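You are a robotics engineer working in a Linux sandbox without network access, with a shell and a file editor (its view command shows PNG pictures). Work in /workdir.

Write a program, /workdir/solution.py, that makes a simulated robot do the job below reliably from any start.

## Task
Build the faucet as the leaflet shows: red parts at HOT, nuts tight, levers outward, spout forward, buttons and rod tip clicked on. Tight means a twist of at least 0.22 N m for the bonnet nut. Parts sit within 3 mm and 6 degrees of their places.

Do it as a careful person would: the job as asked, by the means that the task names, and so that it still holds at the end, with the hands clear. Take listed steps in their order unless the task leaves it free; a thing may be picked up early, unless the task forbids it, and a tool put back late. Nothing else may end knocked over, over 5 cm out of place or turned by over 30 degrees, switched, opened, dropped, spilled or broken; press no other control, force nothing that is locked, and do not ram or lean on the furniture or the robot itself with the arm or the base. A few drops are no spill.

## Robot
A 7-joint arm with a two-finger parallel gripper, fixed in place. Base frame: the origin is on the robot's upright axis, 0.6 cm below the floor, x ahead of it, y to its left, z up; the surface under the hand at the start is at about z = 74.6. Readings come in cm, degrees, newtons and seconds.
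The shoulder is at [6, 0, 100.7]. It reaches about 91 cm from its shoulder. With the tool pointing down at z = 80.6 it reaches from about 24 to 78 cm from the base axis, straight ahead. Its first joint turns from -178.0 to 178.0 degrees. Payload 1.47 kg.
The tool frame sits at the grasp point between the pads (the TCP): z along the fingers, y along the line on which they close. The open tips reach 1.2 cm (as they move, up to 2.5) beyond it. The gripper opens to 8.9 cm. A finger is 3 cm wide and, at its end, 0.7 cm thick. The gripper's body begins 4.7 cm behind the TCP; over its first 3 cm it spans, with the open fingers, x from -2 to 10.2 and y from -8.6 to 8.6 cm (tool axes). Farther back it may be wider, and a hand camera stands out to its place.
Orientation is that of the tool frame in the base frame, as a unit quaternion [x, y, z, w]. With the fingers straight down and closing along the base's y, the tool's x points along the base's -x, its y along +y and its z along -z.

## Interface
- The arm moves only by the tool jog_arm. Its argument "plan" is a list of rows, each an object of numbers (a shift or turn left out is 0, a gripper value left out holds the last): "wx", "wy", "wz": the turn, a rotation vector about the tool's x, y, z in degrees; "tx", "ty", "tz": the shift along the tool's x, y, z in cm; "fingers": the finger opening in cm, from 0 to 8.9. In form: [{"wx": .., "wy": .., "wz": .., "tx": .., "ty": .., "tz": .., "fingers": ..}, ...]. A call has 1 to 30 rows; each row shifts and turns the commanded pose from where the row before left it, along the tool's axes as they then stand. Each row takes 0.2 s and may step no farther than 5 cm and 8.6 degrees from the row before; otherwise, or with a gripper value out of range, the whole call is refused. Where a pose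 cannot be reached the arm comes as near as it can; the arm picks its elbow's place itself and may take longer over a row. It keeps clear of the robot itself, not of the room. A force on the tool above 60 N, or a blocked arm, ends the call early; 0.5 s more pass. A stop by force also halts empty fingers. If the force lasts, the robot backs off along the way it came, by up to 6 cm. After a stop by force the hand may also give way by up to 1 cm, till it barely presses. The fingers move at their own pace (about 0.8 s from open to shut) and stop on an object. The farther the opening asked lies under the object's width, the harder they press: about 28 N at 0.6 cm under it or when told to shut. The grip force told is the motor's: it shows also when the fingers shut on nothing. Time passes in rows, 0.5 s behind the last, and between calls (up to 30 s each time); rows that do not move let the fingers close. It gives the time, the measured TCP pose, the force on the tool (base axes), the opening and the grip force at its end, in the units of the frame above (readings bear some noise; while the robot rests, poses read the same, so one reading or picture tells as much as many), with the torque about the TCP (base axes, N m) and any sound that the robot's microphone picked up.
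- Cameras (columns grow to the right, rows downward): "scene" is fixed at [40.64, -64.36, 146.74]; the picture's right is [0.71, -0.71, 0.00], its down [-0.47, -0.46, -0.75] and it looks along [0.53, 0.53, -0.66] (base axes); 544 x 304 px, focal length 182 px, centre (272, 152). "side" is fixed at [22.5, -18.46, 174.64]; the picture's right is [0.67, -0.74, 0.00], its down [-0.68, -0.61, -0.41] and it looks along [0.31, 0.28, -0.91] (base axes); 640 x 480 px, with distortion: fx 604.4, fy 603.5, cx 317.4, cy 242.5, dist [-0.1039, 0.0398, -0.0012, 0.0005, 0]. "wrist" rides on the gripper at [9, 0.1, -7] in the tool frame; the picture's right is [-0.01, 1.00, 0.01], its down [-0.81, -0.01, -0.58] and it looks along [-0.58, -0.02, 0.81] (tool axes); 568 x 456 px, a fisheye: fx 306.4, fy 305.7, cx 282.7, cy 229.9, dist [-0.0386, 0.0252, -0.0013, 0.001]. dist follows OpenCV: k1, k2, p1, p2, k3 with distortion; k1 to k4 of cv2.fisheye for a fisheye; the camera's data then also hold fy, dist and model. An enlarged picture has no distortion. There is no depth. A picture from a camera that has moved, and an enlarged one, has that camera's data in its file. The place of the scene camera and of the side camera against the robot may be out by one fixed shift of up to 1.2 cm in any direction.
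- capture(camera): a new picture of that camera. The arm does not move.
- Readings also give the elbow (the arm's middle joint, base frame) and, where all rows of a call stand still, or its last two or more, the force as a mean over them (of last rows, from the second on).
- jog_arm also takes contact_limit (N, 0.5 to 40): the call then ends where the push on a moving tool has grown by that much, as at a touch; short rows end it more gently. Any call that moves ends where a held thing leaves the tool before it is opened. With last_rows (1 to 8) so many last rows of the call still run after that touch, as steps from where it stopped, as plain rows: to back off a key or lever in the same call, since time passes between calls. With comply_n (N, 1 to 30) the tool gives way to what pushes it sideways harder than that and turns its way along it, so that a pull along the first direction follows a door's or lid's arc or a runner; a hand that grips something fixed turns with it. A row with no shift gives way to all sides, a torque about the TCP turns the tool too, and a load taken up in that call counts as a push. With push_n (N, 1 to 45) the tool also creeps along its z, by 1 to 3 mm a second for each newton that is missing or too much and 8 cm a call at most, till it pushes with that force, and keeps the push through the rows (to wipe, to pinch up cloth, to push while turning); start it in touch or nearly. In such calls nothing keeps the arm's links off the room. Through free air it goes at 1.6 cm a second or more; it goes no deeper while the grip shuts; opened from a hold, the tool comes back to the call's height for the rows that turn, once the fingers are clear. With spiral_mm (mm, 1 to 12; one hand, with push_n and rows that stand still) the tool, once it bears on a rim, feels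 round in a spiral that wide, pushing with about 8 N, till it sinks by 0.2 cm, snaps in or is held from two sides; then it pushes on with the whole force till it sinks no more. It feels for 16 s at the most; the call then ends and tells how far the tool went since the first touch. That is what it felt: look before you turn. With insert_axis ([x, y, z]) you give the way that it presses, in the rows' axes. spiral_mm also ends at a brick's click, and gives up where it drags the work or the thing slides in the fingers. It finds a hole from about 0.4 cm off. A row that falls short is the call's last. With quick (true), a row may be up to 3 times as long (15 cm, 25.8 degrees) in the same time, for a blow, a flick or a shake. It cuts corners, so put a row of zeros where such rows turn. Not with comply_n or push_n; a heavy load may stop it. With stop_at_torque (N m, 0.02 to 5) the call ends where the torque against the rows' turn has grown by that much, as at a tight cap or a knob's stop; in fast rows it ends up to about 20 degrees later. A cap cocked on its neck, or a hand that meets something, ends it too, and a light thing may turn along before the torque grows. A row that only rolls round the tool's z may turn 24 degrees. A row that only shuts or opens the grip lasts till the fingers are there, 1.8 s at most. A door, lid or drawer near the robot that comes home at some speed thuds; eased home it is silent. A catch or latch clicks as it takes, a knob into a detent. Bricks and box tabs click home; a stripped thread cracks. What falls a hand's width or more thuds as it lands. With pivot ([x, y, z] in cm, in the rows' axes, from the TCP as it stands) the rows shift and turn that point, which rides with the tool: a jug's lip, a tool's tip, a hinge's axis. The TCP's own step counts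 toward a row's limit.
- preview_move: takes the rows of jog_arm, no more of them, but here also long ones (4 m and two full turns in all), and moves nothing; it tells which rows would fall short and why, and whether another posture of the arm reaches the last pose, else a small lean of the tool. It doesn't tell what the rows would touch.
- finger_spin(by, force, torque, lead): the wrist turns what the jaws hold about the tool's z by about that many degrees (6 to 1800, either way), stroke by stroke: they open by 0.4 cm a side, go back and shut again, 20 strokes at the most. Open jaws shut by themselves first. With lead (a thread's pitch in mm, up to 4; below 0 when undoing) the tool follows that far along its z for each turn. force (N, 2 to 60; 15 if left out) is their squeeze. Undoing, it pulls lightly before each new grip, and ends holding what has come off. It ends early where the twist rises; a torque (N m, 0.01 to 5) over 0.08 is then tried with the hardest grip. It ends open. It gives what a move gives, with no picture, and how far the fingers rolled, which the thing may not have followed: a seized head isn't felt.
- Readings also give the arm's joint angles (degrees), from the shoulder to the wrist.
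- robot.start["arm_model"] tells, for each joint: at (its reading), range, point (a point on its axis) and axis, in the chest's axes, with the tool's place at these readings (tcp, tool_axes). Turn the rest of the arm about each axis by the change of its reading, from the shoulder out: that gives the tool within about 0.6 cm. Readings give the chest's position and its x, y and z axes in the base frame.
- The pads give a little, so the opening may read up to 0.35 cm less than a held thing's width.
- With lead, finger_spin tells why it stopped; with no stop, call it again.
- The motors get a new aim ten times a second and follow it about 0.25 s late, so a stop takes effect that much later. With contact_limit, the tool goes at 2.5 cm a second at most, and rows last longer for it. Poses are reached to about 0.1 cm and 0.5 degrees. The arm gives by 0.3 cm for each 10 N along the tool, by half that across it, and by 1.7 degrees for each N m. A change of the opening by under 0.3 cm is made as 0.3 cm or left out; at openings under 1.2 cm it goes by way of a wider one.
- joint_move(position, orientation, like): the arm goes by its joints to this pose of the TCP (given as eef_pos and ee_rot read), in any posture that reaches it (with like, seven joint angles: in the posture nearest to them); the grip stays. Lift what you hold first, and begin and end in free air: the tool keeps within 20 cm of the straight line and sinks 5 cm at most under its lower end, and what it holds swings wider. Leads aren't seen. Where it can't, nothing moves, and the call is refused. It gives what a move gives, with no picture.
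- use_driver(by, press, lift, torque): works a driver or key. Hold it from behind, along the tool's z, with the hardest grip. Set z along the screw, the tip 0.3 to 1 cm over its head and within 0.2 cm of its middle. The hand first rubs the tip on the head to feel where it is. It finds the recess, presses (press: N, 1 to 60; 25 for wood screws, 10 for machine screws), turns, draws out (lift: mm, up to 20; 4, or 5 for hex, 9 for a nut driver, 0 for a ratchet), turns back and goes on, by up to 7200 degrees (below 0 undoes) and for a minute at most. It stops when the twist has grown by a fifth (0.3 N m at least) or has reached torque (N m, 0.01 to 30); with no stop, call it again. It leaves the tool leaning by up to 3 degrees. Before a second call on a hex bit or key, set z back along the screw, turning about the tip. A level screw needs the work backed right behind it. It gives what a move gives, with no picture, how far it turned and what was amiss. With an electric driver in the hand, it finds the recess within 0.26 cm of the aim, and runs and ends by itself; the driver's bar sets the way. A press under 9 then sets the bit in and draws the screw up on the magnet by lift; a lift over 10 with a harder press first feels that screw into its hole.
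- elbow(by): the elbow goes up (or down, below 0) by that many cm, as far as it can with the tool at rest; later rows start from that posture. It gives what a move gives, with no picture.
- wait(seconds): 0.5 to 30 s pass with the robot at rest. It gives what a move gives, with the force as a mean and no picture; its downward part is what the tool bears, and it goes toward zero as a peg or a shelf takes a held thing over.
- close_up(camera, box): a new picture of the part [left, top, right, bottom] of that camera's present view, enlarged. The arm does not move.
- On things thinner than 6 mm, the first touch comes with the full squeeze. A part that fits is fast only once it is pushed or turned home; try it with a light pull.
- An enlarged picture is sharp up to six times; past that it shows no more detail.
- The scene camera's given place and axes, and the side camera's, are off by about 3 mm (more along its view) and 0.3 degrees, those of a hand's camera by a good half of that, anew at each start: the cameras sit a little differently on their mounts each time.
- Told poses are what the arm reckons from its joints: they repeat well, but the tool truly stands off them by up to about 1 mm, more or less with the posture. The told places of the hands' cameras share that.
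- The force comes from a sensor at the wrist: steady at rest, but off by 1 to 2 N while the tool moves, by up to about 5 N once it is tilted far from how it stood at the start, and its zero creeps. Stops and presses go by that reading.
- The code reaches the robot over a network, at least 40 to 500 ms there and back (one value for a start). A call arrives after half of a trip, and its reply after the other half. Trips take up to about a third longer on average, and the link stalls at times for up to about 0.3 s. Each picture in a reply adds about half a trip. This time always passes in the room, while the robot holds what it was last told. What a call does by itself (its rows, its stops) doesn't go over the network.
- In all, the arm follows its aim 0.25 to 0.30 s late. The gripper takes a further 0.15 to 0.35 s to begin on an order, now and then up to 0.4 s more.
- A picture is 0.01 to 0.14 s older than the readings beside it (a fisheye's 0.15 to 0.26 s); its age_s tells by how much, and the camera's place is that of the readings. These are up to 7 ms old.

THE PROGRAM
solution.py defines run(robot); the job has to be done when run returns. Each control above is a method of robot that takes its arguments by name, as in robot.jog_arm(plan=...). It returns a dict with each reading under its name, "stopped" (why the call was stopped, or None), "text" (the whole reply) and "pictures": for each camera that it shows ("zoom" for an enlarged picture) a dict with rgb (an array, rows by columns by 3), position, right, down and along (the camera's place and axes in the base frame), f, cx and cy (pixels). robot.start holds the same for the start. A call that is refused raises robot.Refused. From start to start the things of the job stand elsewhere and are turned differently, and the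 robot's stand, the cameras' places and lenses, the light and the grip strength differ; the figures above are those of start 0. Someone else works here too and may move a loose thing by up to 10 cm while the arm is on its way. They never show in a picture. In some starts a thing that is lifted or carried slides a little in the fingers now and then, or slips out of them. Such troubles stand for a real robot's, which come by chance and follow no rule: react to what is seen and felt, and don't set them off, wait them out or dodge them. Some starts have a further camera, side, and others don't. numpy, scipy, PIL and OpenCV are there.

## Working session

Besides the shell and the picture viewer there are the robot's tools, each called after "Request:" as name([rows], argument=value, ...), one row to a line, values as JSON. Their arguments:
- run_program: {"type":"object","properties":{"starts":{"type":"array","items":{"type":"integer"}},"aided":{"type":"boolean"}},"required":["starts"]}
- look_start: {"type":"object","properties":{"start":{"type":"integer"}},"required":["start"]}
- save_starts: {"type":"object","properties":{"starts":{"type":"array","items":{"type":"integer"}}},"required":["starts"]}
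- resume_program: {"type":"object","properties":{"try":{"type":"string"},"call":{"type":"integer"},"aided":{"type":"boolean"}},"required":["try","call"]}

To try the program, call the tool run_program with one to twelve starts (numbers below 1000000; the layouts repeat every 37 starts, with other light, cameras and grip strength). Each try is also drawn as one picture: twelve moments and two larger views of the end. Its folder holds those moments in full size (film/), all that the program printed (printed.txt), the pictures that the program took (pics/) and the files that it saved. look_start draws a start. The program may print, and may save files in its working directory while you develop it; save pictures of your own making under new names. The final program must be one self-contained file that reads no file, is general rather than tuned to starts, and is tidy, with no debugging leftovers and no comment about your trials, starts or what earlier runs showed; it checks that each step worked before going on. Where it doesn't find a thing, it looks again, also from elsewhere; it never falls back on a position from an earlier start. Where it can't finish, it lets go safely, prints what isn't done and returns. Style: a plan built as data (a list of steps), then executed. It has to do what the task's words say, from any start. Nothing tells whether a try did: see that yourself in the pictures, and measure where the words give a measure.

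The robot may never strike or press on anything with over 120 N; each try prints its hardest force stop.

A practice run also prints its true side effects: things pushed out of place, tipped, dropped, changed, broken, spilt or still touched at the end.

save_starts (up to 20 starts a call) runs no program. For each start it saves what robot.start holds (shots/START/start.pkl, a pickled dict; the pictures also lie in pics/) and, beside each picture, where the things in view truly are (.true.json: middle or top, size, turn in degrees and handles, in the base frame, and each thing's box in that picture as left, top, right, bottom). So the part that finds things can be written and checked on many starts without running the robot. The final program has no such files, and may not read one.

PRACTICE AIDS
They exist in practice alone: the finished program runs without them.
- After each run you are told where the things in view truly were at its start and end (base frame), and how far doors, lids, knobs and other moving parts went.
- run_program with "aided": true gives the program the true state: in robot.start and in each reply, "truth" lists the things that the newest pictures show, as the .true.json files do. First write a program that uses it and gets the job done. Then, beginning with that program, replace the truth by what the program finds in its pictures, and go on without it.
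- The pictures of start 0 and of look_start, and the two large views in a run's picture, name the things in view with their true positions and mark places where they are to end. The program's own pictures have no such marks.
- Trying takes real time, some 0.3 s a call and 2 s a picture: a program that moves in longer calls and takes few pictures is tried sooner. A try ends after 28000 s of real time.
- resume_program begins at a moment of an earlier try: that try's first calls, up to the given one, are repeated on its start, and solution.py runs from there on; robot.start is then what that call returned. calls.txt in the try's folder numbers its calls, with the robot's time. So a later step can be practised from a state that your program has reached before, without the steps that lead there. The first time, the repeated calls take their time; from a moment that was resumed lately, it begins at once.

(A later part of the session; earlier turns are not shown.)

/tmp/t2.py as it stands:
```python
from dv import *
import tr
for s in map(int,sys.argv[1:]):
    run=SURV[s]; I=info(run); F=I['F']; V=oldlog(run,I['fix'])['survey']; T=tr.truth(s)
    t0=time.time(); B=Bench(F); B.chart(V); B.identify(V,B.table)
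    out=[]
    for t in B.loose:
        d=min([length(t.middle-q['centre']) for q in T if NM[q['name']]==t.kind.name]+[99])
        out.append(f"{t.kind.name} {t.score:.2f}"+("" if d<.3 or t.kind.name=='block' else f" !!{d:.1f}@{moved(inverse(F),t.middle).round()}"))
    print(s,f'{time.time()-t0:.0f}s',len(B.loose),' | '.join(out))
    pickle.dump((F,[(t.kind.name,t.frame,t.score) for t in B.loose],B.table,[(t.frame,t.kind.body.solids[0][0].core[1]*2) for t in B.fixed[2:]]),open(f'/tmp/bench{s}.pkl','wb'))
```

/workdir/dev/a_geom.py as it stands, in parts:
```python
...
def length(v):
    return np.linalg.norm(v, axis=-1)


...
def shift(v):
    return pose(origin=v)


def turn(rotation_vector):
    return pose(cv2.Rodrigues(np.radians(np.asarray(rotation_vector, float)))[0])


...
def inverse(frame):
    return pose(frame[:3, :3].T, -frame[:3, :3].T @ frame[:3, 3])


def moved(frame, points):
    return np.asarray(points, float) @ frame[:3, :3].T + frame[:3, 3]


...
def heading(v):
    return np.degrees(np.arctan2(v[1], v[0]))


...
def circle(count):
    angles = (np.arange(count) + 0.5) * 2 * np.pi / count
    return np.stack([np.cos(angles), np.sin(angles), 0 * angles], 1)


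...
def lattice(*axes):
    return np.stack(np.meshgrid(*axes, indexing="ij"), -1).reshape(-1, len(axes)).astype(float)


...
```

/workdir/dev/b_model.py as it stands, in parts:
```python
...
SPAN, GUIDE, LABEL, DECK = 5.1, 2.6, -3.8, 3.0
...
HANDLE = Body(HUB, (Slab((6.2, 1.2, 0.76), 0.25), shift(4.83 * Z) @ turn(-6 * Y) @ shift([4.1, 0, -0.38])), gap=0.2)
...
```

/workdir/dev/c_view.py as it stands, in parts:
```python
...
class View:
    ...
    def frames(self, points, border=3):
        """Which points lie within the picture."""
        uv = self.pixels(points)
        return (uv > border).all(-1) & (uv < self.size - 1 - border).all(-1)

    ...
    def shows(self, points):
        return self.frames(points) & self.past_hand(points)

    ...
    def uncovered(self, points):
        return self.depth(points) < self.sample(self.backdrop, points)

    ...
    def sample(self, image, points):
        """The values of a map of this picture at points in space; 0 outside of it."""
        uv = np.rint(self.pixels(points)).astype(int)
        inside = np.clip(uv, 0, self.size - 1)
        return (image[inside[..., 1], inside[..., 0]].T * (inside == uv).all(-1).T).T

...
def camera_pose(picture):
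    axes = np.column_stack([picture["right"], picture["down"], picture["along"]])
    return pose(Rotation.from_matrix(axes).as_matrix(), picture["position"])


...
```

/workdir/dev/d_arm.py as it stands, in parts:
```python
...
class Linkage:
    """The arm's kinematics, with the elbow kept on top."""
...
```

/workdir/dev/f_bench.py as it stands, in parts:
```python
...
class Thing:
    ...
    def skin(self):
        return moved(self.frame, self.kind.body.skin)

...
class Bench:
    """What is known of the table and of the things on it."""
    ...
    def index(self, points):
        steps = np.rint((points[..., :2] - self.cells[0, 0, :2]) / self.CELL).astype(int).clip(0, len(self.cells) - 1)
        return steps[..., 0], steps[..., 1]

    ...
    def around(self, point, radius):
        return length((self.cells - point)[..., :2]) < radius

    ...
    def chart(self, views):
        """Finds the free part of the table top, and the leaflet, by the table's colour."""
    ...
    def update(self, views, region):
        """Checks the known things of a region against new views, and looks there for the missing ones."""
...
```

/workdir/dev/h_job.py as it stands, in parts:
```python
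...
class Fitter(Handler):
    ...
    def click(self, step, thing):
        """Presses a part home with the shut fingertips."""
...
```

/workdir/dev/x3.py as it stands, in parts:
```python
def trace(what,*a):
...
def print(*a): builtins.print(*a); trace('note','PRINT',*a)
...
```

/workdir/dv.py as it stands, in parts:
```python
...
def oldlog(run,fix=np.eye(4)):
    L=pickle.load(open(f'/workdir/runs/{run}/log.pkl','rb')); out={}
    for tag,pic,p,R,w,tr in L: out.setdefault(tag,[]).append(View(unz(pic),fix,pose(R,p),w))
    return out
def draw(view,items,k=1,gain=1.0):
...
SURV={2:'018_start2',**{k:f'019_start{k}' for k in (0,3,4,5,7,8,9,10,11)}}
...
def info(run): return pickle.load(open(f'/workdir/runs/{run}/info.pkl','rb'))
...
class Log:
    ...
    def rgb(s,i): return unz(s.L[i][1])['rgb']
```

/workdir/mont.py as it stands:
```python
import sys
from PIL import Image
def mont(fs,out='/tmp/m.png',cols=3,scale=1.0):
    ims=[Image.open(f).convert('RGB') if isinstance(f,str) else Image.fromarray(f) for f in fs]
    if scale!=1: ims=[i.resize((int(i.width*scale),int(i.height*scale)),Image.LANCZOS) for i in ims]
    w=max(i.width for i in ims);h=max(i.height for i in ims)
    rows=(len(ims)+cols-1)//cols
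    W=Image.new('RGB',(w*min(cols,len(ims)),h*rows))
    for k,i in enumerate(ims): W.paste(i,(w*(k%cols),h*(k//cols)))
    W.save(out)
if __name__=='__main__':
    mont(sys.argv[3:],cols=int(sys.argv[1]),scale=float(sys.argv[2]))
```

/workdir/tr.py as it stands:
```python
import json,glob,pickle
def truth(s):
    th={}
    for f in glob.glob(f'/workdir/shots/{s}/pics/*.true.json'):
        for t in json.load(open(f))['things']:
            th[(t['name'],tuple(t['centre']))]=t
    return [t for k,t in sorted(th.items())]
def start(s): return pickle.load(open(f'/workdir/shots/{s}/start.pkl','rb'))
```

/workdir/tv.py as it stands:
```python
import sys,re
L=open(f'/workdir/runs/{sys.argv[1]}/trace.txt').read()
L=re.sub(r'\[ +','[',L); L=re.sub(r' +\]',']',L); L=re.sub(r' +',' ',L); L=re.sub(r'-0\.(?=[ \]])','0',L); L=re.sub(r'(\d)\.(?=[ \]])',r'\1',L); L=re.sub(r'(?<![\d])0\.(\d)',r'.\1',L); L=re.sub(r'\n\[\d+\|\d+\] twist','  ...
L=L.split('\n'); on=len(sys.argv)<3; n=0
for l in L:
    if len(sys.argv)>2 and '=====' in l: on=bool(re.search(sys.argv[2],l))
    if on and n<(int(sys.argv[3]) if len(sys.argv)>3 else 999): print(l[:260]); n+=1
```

View /workdir/runs/021_start11/film.png

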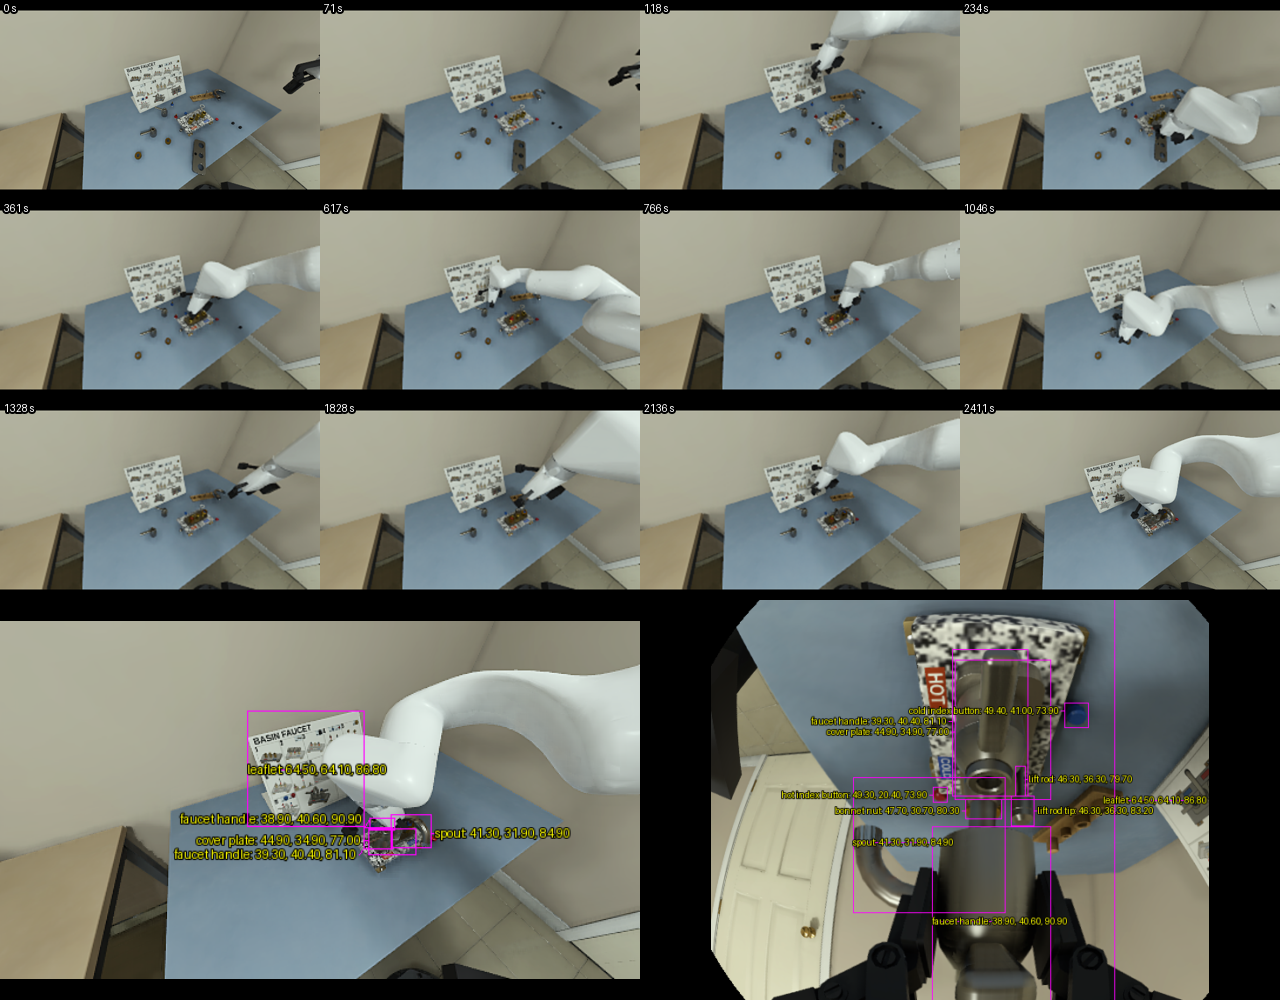

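```bash
cd /workdir && cat > /tmp/v.py <<'E'
from dv import *
L=Log('021_start11'); F=L.F
h=F@shift([0,SPAN,1.9])@turn(90*Z)
mont([L.rgb(119),L.rgb(161),L.rgb(179),L.rgb(180),draw(L[181],[(HANDLE,h)]),draw(L[182],[(HANDLE,h)])],cols=3,scale=.8)
E
./py /tmp/v.py; grep -h hold runs/02[01]_*/trace.txt | awk '{print}' | sed -E 's/ +/ /g' | python3 -c "
import sys,re
for l in sys.stdin:
    m=re.findall(r'\] (\d\.\d\d)',l)
    if float(m[1])>float(m[0])+.04 or float(m[0])<.45: print(l.strip())
"
```

```text
[68|407] hold kept[-0.04 -0. 0.03][0. 0.1 0. ] 0.71 slid[-0.13 0.01 0.11][-0. -0.3 0. ] 0.76
[61|366] hold kept[0. 0.01 0.01][-0.2 1.1 0. ] 0.42 slid[0.31 0.01 0.05][-0.2 8.3 -0. ] 0.62
[63|401] hold kept[-0.06 0.01 -0. ][-0.2 0.6 -0. ] 0.41 slid[ 0.39 -0.01 -0.12][0.1 8.7 0. ] 0.62
[76|535] hold kept[-0.01 0.01 -0. ][-0.1 1. -0. ] 0.42 slid[ 0.37 -0.01 -0. ][0.4 9.7 0. ] 0.62
[87|647] hold kept[-0. 0.02 -0. ][-0.3 0.6 0. ] 0.45 slid[0.14 0.02 0.15][-0.2 6.5 -0. ] 0.61
[89|685] hold kept[ 0.01 0.01 -0.01][-0.1 1.1 0. ] 0.41 slid[ 0.45 -0.02 -0.11][0.5 9.5 0. ] 0.59
[100|801] hold kept[0.01 0.02 0. ][-0.5 1. -0. ] 0.40 slid[0.31 0.04 0. ][-0.8 7.7 -0.1] 0.61
[102|835] hold kept[-0.03 0.01 -0. ][-0. 0.5 0. ] 0.43 slid[ 0.31 -0.01 -0.07][0.3 6.9 0. ] 0.62
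[113|958] hold kept[0.01 0.01 0. ][-0.5 0.9 0. ] 0.39 slid[0.35 0.02 0. ][-0.6 8.5 -0. ] 0.58
[115|987] hold kept[-0.14 0.01 0. ][ 0.2 -0.9 -0. ] 0.26 slid[ 0.17 -0.01 0.24][0.6 3.3 0. ] 0.54
[117|1030] hold kept[-0.06 0.02 0. ][-0.4 0.1 0. ] 0.36 slid[ 0.5 -0.02 -0.25][ 0.1 10.5 0. ] 0.61
[75|473] hold kept[-0.08 0. -0. ][-0.5 0.3 0. ] 0.32 slid[0.26 0.01 0.03][-0.5 8.9 -0. ] 0.56
[77|522] hold kept[-0.03 0.01 -0.01][-0.4 1.4 -0. ] 0.36 slid[ 0.22 0.01 -0.06][-0.5 6.3 -0. ] 0.56
[120|889] hold kept[-0.02 0.01 -0. ][-0.1 0.2 -0. ] 0.60 slid[-0.48 0. 0.7 ][0.2 3.3 0. ] 0.69
[141|1014] hold kept[-0.02 -0.01 0.02][-0. -0.3 0. ] 0.69 slid[-0.14 -0. 0.12][-0. -0.5 -0. ] 0.75
[180|1279] hold kept[ 0.23 -0.12 0.14][0.2 1.7 1.3] 0.31 slid[-0.74 -0. 0.55][ 0.1 0. -0.6] 0.42
[190|1376] hold kept[-0.05 -0. -0.01][-0.1 -0. 0.2] 0.14 slid[ 0.73 -0.04 -0.1 ][ 0.2 22.4 0.1] 0.28
[192|1396] hold kept[-0.08 -0.01 0.01][-0.2 -0.5 -0.5] 0.22 slid[0.03 0. 0.01][0. 3.6 0.2] 0.19
[102|664] hold kept[-0.01 -0.02 -0. ][ 0.1 0.1 -0. ] 0.62 slid[-0.47 0.03 0.79][0.1 4.6 0. ] 0.69
[126|829] hold kept[ 0.01 -0.07 0.01][ 0. -0.1 -1.5] 0.42 slid[ 0. -0.07 0.02][ 0. -0.1 -1.4] 0.41
[151|997] hold kept[ 0.05 -0.03 -0.03][ 0.1 0.2 -0.6] 0.43 slid[ 0.08 -0.02 -0.06][-0.1 -0.3 -0.9] 0.46
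```

View /tmp/m.png

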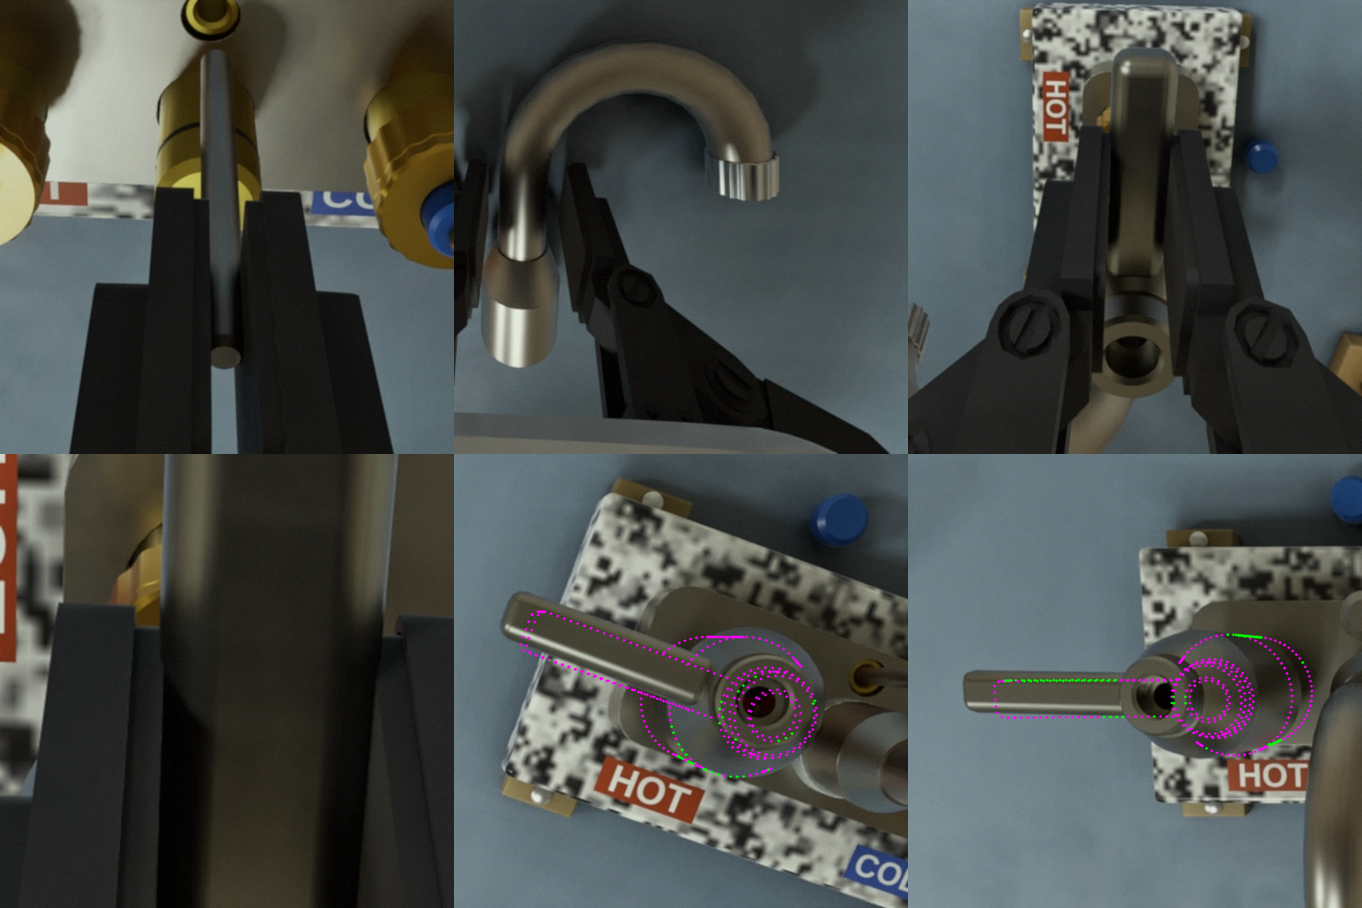

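```bash
cd /workdir && cat > ins.py <<'E'
import sys,re,collections
D=collections.OrderedDict()
for run in sys.argv[1:]:
    for l in open(f'runs/{run}/trace.txt'):
        m=re.search(r'===== (?:\d+ )?([A-Za-z ]+)',l)
        if m: st=m[1].strip().replace('HOT ','').replace('COLD ',''); D.setdefault(st,[]).append([])
        m=re.search(r'inspect d\[(.*?)\]\[(.*?)\] (\S+) col(\S+)',l)
        if m: d=[float(x) for x in m[1].split()]; D[st][-1].append(f"{m[3][1:]}{'' if m[4]=='1.00' else 'c'+m[4][1:3]}({(d[0]**2+d[1]**2)**.5*10:.0f},{d[2]*10:.0f})")
        m=re.search(r'bore \[(.*?)\] \[(.*?)\]',l)
        if m: a,b=([float(x) for x in k.split()] for k in m.groups()); D[st][-1].append(f'{(a[0]-a[2])/(b[0]-b[2]):.2f}')
for k,v in D.items(): print(k,' | '.join(' '.join(x) for x in v))
E
python3 ins.py 021_start4 021_start8 021_start11; grep -h "take\|PRINT\|!" runs/021_start8/trace.txt | sed -E 's/ +/ /g' | cut -c1-150; ./py tv.py 021_start8 'HOT bonnet|rod tip'
```

```text
cover plate .25(0,19) .68(1,-0) | .24(0,19) .68(1,-0) | .20(0,19) .59(0,-0)
seat 0.85 0.01 | 0.78 0.02 | 0.80 0.03 | 0.73 0.03 | 0.79 0.03 | 0.74 0.04
cartridge .20c.0(2,-1) .53c.9(1,-0) | .19c.0(2,-1) .53c.9(1,1) | .19c.0(2,-1) .52c.9(0,-0) | .19c.0(2,-1) .34c.9(1,0) | .19c.0(2,-2) .53c.9(0,0) | .19c.0(2,-1) .18c.0(2,-1) .51c.9(0,0)
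bonnet nut .22c.0(4,-2) .64c.9(0,6) .62c.9(0,-0) | .23c.0(4,-1) .57(0,6) .63(0,0) | .26c.2(4,-2) .65(0,6) .67c.9(0,0) | .24c.0(4,7) .55(0,7) .58(0,1) | .21c.1(5,-1) .57(0,6) .57(0,-0) | .24c.1(4,-2) .53(0,6) .57(0,0)
lift rod .09(0,0) .64(0,0) | .10(0,0) .68(0,0) | .09(0,0) .08(0,0) .65(0,0)
rod tip .15(5,-0) .69(0,1) .63(4,-0) | .12(5,1) .66(1,2) .64(4,1) | .10(4,11) .67(0,2) .54(4,0)
spout ring .20c.0(0,15) .64c.5(0,-0) | .21c.1(1,15) .69c.5(1,0) | .20c.1(0,15) .59c.6(0,-0)
spout .14(5,-1) .45(1,-1) | .14(5,-1) .46(1,-0) | .13(4,1) .43(2,-0)
handle .09(5,-2) .53(1,1) | .08(5,15) .53(1,-0) | .08(5,8) .58(1,1) | .08(5,10) .47(0,0) | .08(5,19) .19(4,4)
button .30c.0(2,-2) .88(1,2) .88(1,1) | .30c.0(2,-1) .67(1,1) .84(1,-0) | .32c.0(2,-2) .89(0,2) .85(1,1) | .26c.0(2,-1) .83(0,2) .61(1,1)
final .69(3,0) .64c.2(2,4) .44(2,-1) .41(1,2) .49(1,1) .82(1,0) .80(1,0) | .67(1,1) .57c.3(0,1) .45(1,-0) .44(0,2) .53(0,1) .82(0,1) .79(1,1)
[29|136] take cover plate sc0.63 @[-13.1 -3.3 -2.1] cost 0.0+0.1+1.8 lean0 to[0. 0. 0.] []
[38|208] take seat sc0.64 @[-14.4 13.1 -2.3] cost 0.5+0.0+0.3 lean0 to[0. 5. 4.] []
[46|257] take seat sc0.66 @[ -5.3 -27.2 -2.3] cost 0.5+0.0+0.3 lean0 to[ 0. -5. 4.] []
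[55|308] take red cartridge sc0.55 @[ 2.5 -40.2 -0.6] cost 0.7+0.7+0.2 lean0 to[0. 5. 3.] []
[65|386] take blue cartridge sc0.56 @[14.3 13.7 -0.6] cost 0.8+0.3+0.3 lean15 to[ 0. -5. 3.] []
[75|461] take nut sc0.63 @[-11.8 21.7 -2.1] cost 0.0+0.0+0.0 lean0 to[0. 5. 4.] []
[87|544] take nut sc0.62 @[-3.4 26.8 -2.2] cost 0.0+0.0+0.0 lean0 to[ 0. -5. 4.] []
[93|618] ! finger_spin the twist at the wrist rose to the torque asked for [-0.2 0.1 0.2] w 5.01
[99|649] take rod sc0.53 @[ 3.2 -22.9 1.8] cost 0.0+0.0+0.0 lean0 to[ 3. -0. 0.] []
[109|708] take rod tip sc0.57 @[ 6.8 -1.5 -2.1] cost 2.4+3.5+0.0 lean0 to[ 3. -0. 6.] []
[115|764] ! jog_arm snap [-0.8 -0.7 28.4] w 0.0
[121|800] take ring sc0.25 @[ 6.9 -38.9 -2.5] cost 3.2+0.3+4.0 lean15 to[0. 0. 3.] ['spout']
[123|808] take spout sc0.35 @[ 6.6 -34.2 -1.5] cost 0.0+0.2+0.0 lean90 to[ -4. -54. -1.] []
[128|846] take ring sc0.60 @[ 6.9 -38.9 -2.5] cost 3.2+0.0+4.1 lean15 to[0. 0. 3.] []
[138|906] take spout sc0.41 @[ -5.9 -47.1 -1.7] cost 1.6+0.1+0.0 lean90 to[0. 0. 3.] []
[148|977] take handle sc0.56 @[ 5.2 32.4 0.2] cost 1.2+0.9+4.5 lean15 to[0. 5. 2.] []
[158|1052] take handle sc0.57 @[-12.1 32.8 0.2] cost 0.8+0.7+0.7 lean15 to[ 0. -5. 2.] []
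[168|1127] take red button sc0.63 @[-10. -23.3 -2.2] cost 0.0+0.0+0.2 lean0 to[0. 5. 8.] []
[174|1193] ! jog_arm snap [-1.5 -3.5 39.8] w 0.0
[180|1228] take blue button sc0.65 @[ -7.8 -16.1 -2.2] cost 0.0+0.0+0.1 lean0 to[ 0. -5. 8.] []
[186|1293] ! jog_arm snap [-2.8 -1.7 41.5] w 0.0
[202|1369] PRINT done
[71|445] ===== 5 HOT bonnet nut 665.5 1235 157
[73|453] inspect d[-.37 .08 -.24][0 -.1 0] .26 col.24
[75|461] take nut sc.63 @[-11.8 21.7 -2.1] cost .0+.0+.0 lean0 to[0 5 4] []
[76|467] sighted nut d[.02 -.01 -.01] .78 
[77|470] sighted nut d[-.01 -.01 0] .77 
[78|476] hold kept[0 0 .02][0 .1 0] .75 slid[-.06 0 .07][0 -.1 0] .76
[79|478] host posts d[.01 .01 0] .79
[79|490] sunk left .06 at[0 5.07 4.06] F[-3 -4 9]
[81|504] inspect d[.01 0 .65][.1 0 0] .65 col1.00
[81|511] spin 1135.0 None z6.32 {} tw .19 tw .17 tw .31
[83|527] inspect d[.01 .01 .03][.1 0 0] .67 col.99
[105|692] ===== 8 rod tip 1239.8 1828 166
[107|700] inspect d[.48 .01 .14][0 0 0] .12 col1.00
[109|708] take rod tip sc.57 @[6.8 -1.5 -2.1] cost 2.4+3.5+.0 lean0 to[3 0 6] []
[110|714] sighted rod tip d[-.01 -.01 0] .94 
[111|717] sighted rod tip d[.03 .02 0] .93 
[112|724] hold kept[-.02 0 .01][0 -.3 0] .74 slid[-.1 -.01 .07][0 -.5 0] .78
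[113|726] host rod d[0 0 0] .84
[113|735] sunk left .01 at[2.65 .04 6.36] F[0 -1 8]
[115|749] inspect d[-.06 .02 .16][0 .1 0] .66 col1.00
[115|764] ! jog_arm snap [-.8 -.7 28.4] w .0
[115|765] pressed tip z8.06 F[-2 -1 32] clicks1
[117|782] inspect d[-.39 .01 .08][0 -.2 0] .64 col1.00
```

```bash
cd /workdir
ls shots; ls shots/2/pics; python3 - <<'E'
import json,glob
for s in sorted(glob.glob('/workdir/shots/*'),key=lambda x:int(x.split('/')[-1])):
    o=[]
    for f in sorted(glob.glob(s+'/pics/*.true.json')):
        for t in json.load(open(f))['things']:
            if t['name']=='leaflet': o.append((f.split('_')[-1][:5],t['box']))
    print(s.split('/')[-1],o)
E
```

```text
0
10
11
2
3
37
39
4
40
41
42
43
44
45
46
47
48
5
6
7
74
8
9
000_scene.json
000_scene.png
000_scene.true.json
000_side.json
000_side.png
000_side.true.json
000_wrist.json
000_wrist.png
000_wrist.true.json
0 []
2 []
3 []
4 []
5 []
6 []
7 []
8 []
9 []
10 []
11 []
37 []
39 []
40 []
41 []
42 []
43 []
44 []
45 []
46 []
47 []
48 []
74 []
```

```bash
cd /workdir && cat > /tmp/v.py <<'E'
from dv import *
import tr
ims=[]
for s in (0,2,3,4,5,7,8,9,10,11):
    F,L,tab,lf=pickle.load(open(f'/tmp/bench{s}.pkl','rb'))
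    for k in (s,s+37):
        P=tr.start(k)['pictures']
        if 'side' not in P: continue
        p=P['side']; w,fr=lf[0]; fr=fr@turn(-66*Y)
        g=lattice(np.linspace(.78*w,-1,300),np.linspace(w/2+1,-w/2-1,400),[0]); c=moved(inverse(camera_pose(p))@fr,g)
        uv=cv2.projectPoints(c,np.zeros(3),np.zeros(3),np.array([[p['f'],0,p['cx']],[0,p['fy'],p['cy']],[0,0,1]]),np.array(p['dist']))[0].reshape(300,400,2).astype('float32')
        ims.append(cv2.remap(p['rgb'],uv[...,0],uv[...,1],cv2.INTER_CUBIC)); print(k,end=' ')
mont(ims[:12],cols=4,scale=.9)
E
./py /tmp/v.py
```

```text
Traceback (most recent call last):
  File "/tmp/v.py", line 9, in <module>
    p=P['side']; w,fr=lf[0]; fr=fr@turn(-66*Y)
                                ~~^~~~~~~~~~~~
ValueError: matmul: Input operand 0 does not have enough dimensions (has 0, gufunc core with signature (n?,k),(k,m?)->(n?,m?) requires 1)
```

View /tmp/m.png

```text
The path /tmp/m.png does not exist. Please provide a valid path.
```

```bash
cd /workdir && sed -i 's/w,fr=lf\[0\]/fr,w=lf[0]/' /tmp/v.py && ./py /tmp/v.py
```

```text
0 37 2 39 3 40 4 41 5 42 7 44 8 45 9 46 10 47 11 48 
```

View /tmp/m.png

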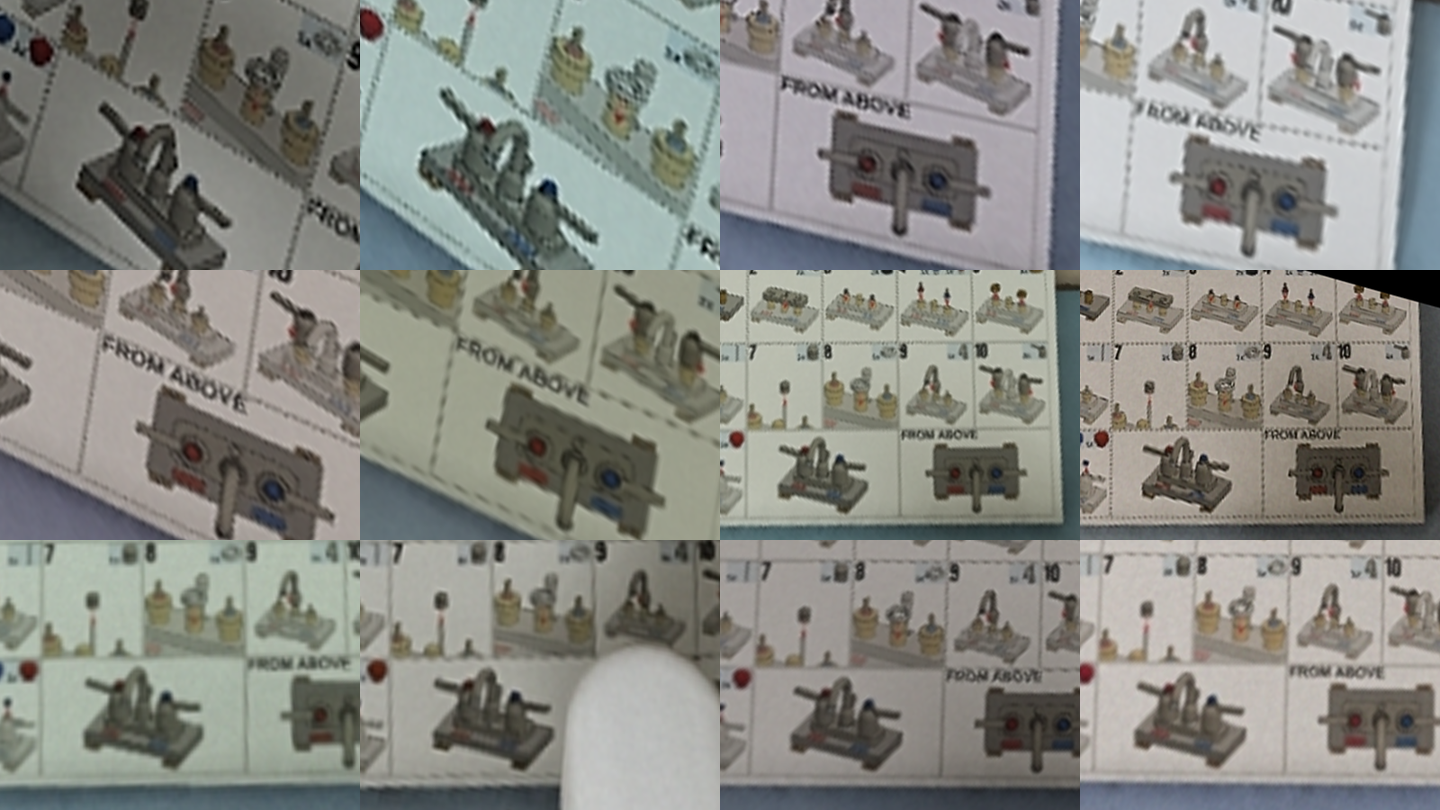

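```bash
cd /workdir && grep -n "bench{" /tmp/t*.py | cut -c1-330 | head -3; cat > /tmp/v.py <<'E'
from dv import *
import tr
for s in (4,8,11):
    I=info(f'021_start{s}'); 
    for k,fr,w in I['snaps'][0]['fixed']: e=inverse(I['F'])@fr; print(s,k,e[:3,3],heading(e[:3,0]),w)
ims=[]
for s in (0,2,3,4,5,7,8,9,10,11):
    F,L,tab,lf=pickle.load(open(f'/tmp/bench{s}.pkl','rb')); e=inverse(F)@lf[0][0]; print(s,e[:3,3],round(heading(e[:3,0])),round(lf[0][1]))
    for k in (s+37*(s%2),):
        p=tr.start(k)['pictures']['side']; fr=F@shift([27,0,-3])@turn(-66*Y)
        g=lattice(np.linspace(36,0,280),np.linspace(30,-30,440),[0]); c=moved(inverse(camera_pose(p))@fr,g)
        uv=cv2.projectPoints(c,np.zeros(3),np.zeros(3),np.array([[p['f'],0,p['cx']],[0,p['fy'],p['cy']],[0,0,1]]),np.array(p['dist']))[0].reshape(280,440,2).astype('float32')
        ims.append(cv2.remap(p['rgb'],uv[...,0],uv[...,1],cv2.INTER_CUBIC))
mont(ims[:9],cols=3,scale=1)
E
./py /tmp/v.py
```

```text
/tmp/t2.py:11:    pickle.dump((F,[(t.kind.name,t.frame,t.score) for t in B.loose],B.table,[(t.frame,t.kind.body.solids[0][0].core[1]*2) for t in B.fixed[2:]]),open(f'/tmp/bench{s}.pkl','wb'))
/tmp/t3.py:6:    F,L,_,_=pickle.load(open(f'/tmp/bench{s}.pkl','rb'))
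/tmp/t4.py:5:    F,L,tab,lf=pickle.load(open(f'/tmp/bench{s}.pkl','rb'))
4 leaflet [24.795  0.999 -3.   ] -1.5000000000000104 35.10866756356553
8 leaflet [25.377 -9.021 -3.   ] 1.5000000000000089 30.859454573389186
11 leaflet [25.796 -1.199 -3.   ] 3.5000000000000187 23.191561386562952
0 [29.5    2.492 -3.   ] 34 17
2 [27.687 -8.977 -3.   ] 12 22
3 [25.021 -0.472 -3.   ] 14 21
4 [24.78  0.59 -3.  ] -2 37
5 [21.661  0.17  -3.   ] -7 25
7 [27.715 -2.726 -3.   ] 4 28
8 [ 25.454 -13.434  -3.   ] 2 40
9 [ 24.359 -18.686  -3.   ] 19 25
10 [23.948  4.902 -3.   ] 3 35
11 [25.512  3.683 -3.   ] 4 35
```

View /tmp/m.png

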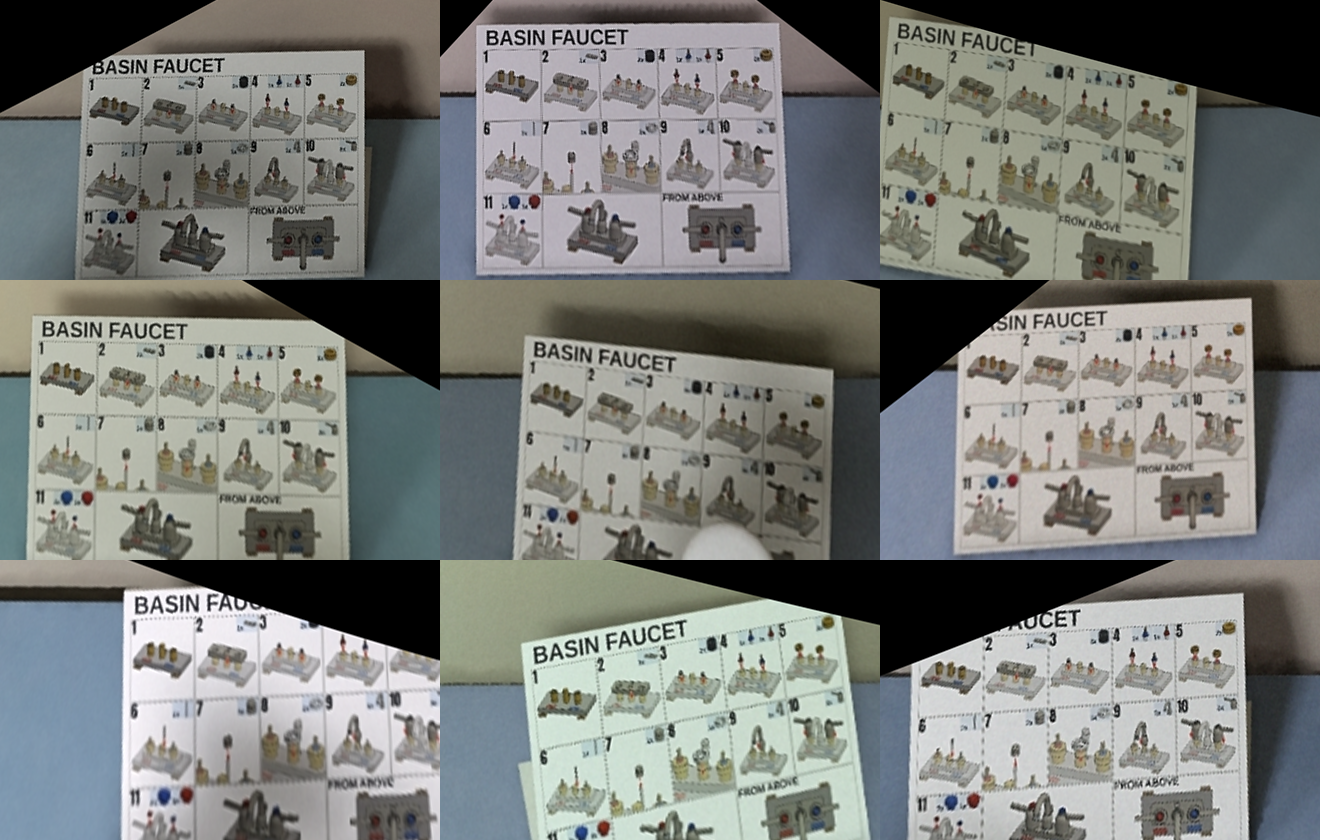

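```bash
cd /workdir; cat > /tmp/v.py <<'E'
from dv import *
ims=[]
for s in (0,2,3,5,9):
    I=info(SURV[s]); V=oldlog(SURV[s],I['fix'])['survey']; B=Bench(I['F']); 
    cells=moved(I['F'],lattice(np.arange(50,-30,-.4),np.arange(70,-70,-.4),[-3])).reshape(200,350,3)
    near = moved(B.faucet, circle(60) * 17 - DECK * Z)
    colour = np.median(np.vstack([v.sample(v.chroma, near)[v.shows(near)] for v in V]), 0); alike = 0.035 + 0.25 * length(colour)
    bare = np.any([v.sample(length(v.chroma - colour) < alike, cells) for v in V], 0); seen = np.any([v.frames(cells) for v in V], 0)
    B.chart(V); im=np.zeros((200,350,3),'uint8')
    for v in V: m=v.frames(cells)&v.uncovered(cells); im[m]=v.sample(v.rgb,cells)[m]
    ims+= [im,np.dstack([bare*255,B.table[B.index(cells)]*120,seen*200]).astype('uint8')]; print(s,len(V),colour,alike)
mont(ims,cols=4,scale=1)
E
./py /tmp/v.py
```

```text
0 15 [-0.139  0.025  0.114] 0.08037398
2 15 [-0.102  0.021  0.083] 0.06830369
3 15 [-0.039 -0.025  0.064] 0.054734215
5 15 [-0.118  0.013  0.105] 0.07465376
9 15 [-0.098  0.028  0.07 ] 0.06595627
```

View /tmp/m.png

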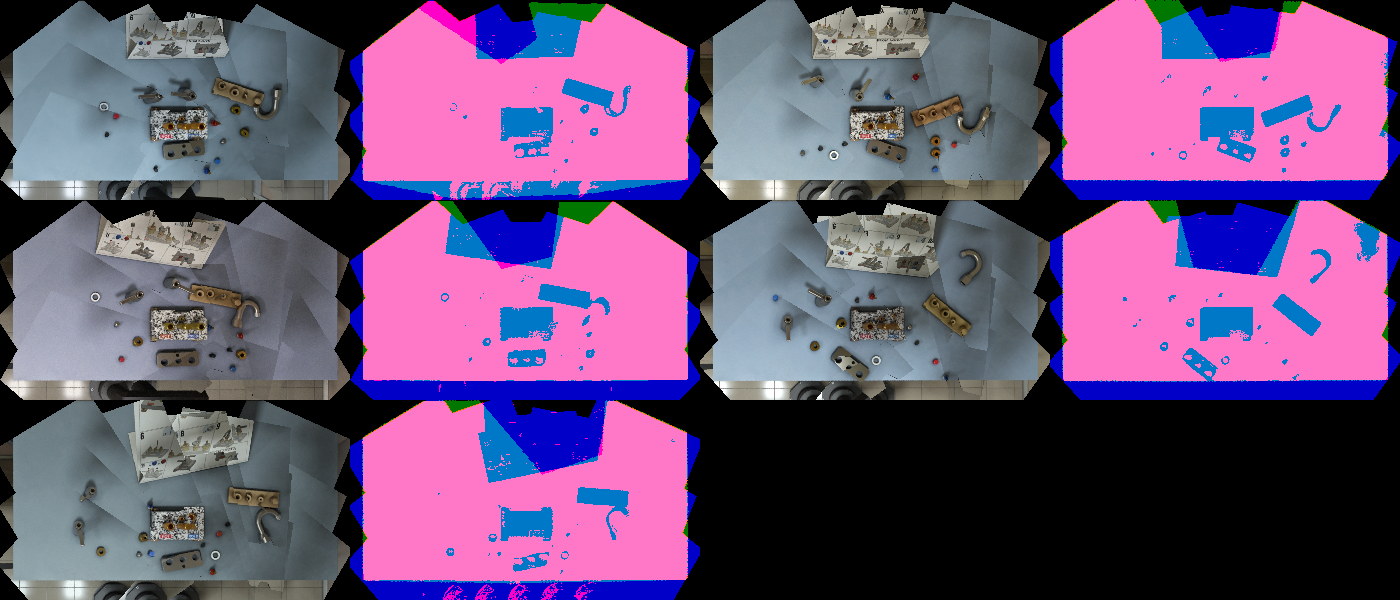

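```bash
cd /workdir && cat > /tmp/t5.py <<'E'
from dv import *
import resource,tr
for s in map(int,sys.argv[1:]):
    I=info(SURV[s]); V=oldlog(SURV[s],I['fix'])['survey']; B=Bench(I['F']); t0=time.time(); m0=resource.getrusage(0).ru_maxrss>>10
    B.chart(V); B.update(V,B.table&B.around(Linkage(tr.start(s)).shoulder,92))
    e=inverse(B.faucet)@B.fixed[2].frame
    print(s,f'{time.time()-t0:.0f}s',m0,resource.getrusage(0).ru_maxrss>>10,'MB',len(B.loose),'leaf',e[:2,3].round(1),round(heading(e[:3,0])),np.ptp(B.fixed[2].kind.body.skin[:,1]).round(),'edge',moved(inverse(B.faucet),B.cells[B.table])[:,0].min().round(),' '.join(f'{t.kind.name[:2]}{t.score*100:.0f}' for t in B.loose))
    pickle.dump((B.faucet,[(t.kind.name,t.frame,t.score) for t in B.loose],B.table,[(t.kind.body.solids[0][0].core[1]*2,t.frame) for t in B.fixed[2:]]),open(f'/tmp/bench{s}.pkl','wb')); del V
E
./py /tmp/t5.py 3; sed -n 1,3p /tmp/t2.py | cut -c1-200; env | grep -i thread
```

```text
3 35s 180 1052 MB 16 leaf [25.  -0.5] 14 21.0 edge -22.0 bl51 co58 ha46 ha46 sp30 nu59 nu58 ri56 re42 re41 bl41 bl35 se55 se52 ro38 ro33
from dv import *
import tr
for s in map(int,sys.argv[1:]):
```

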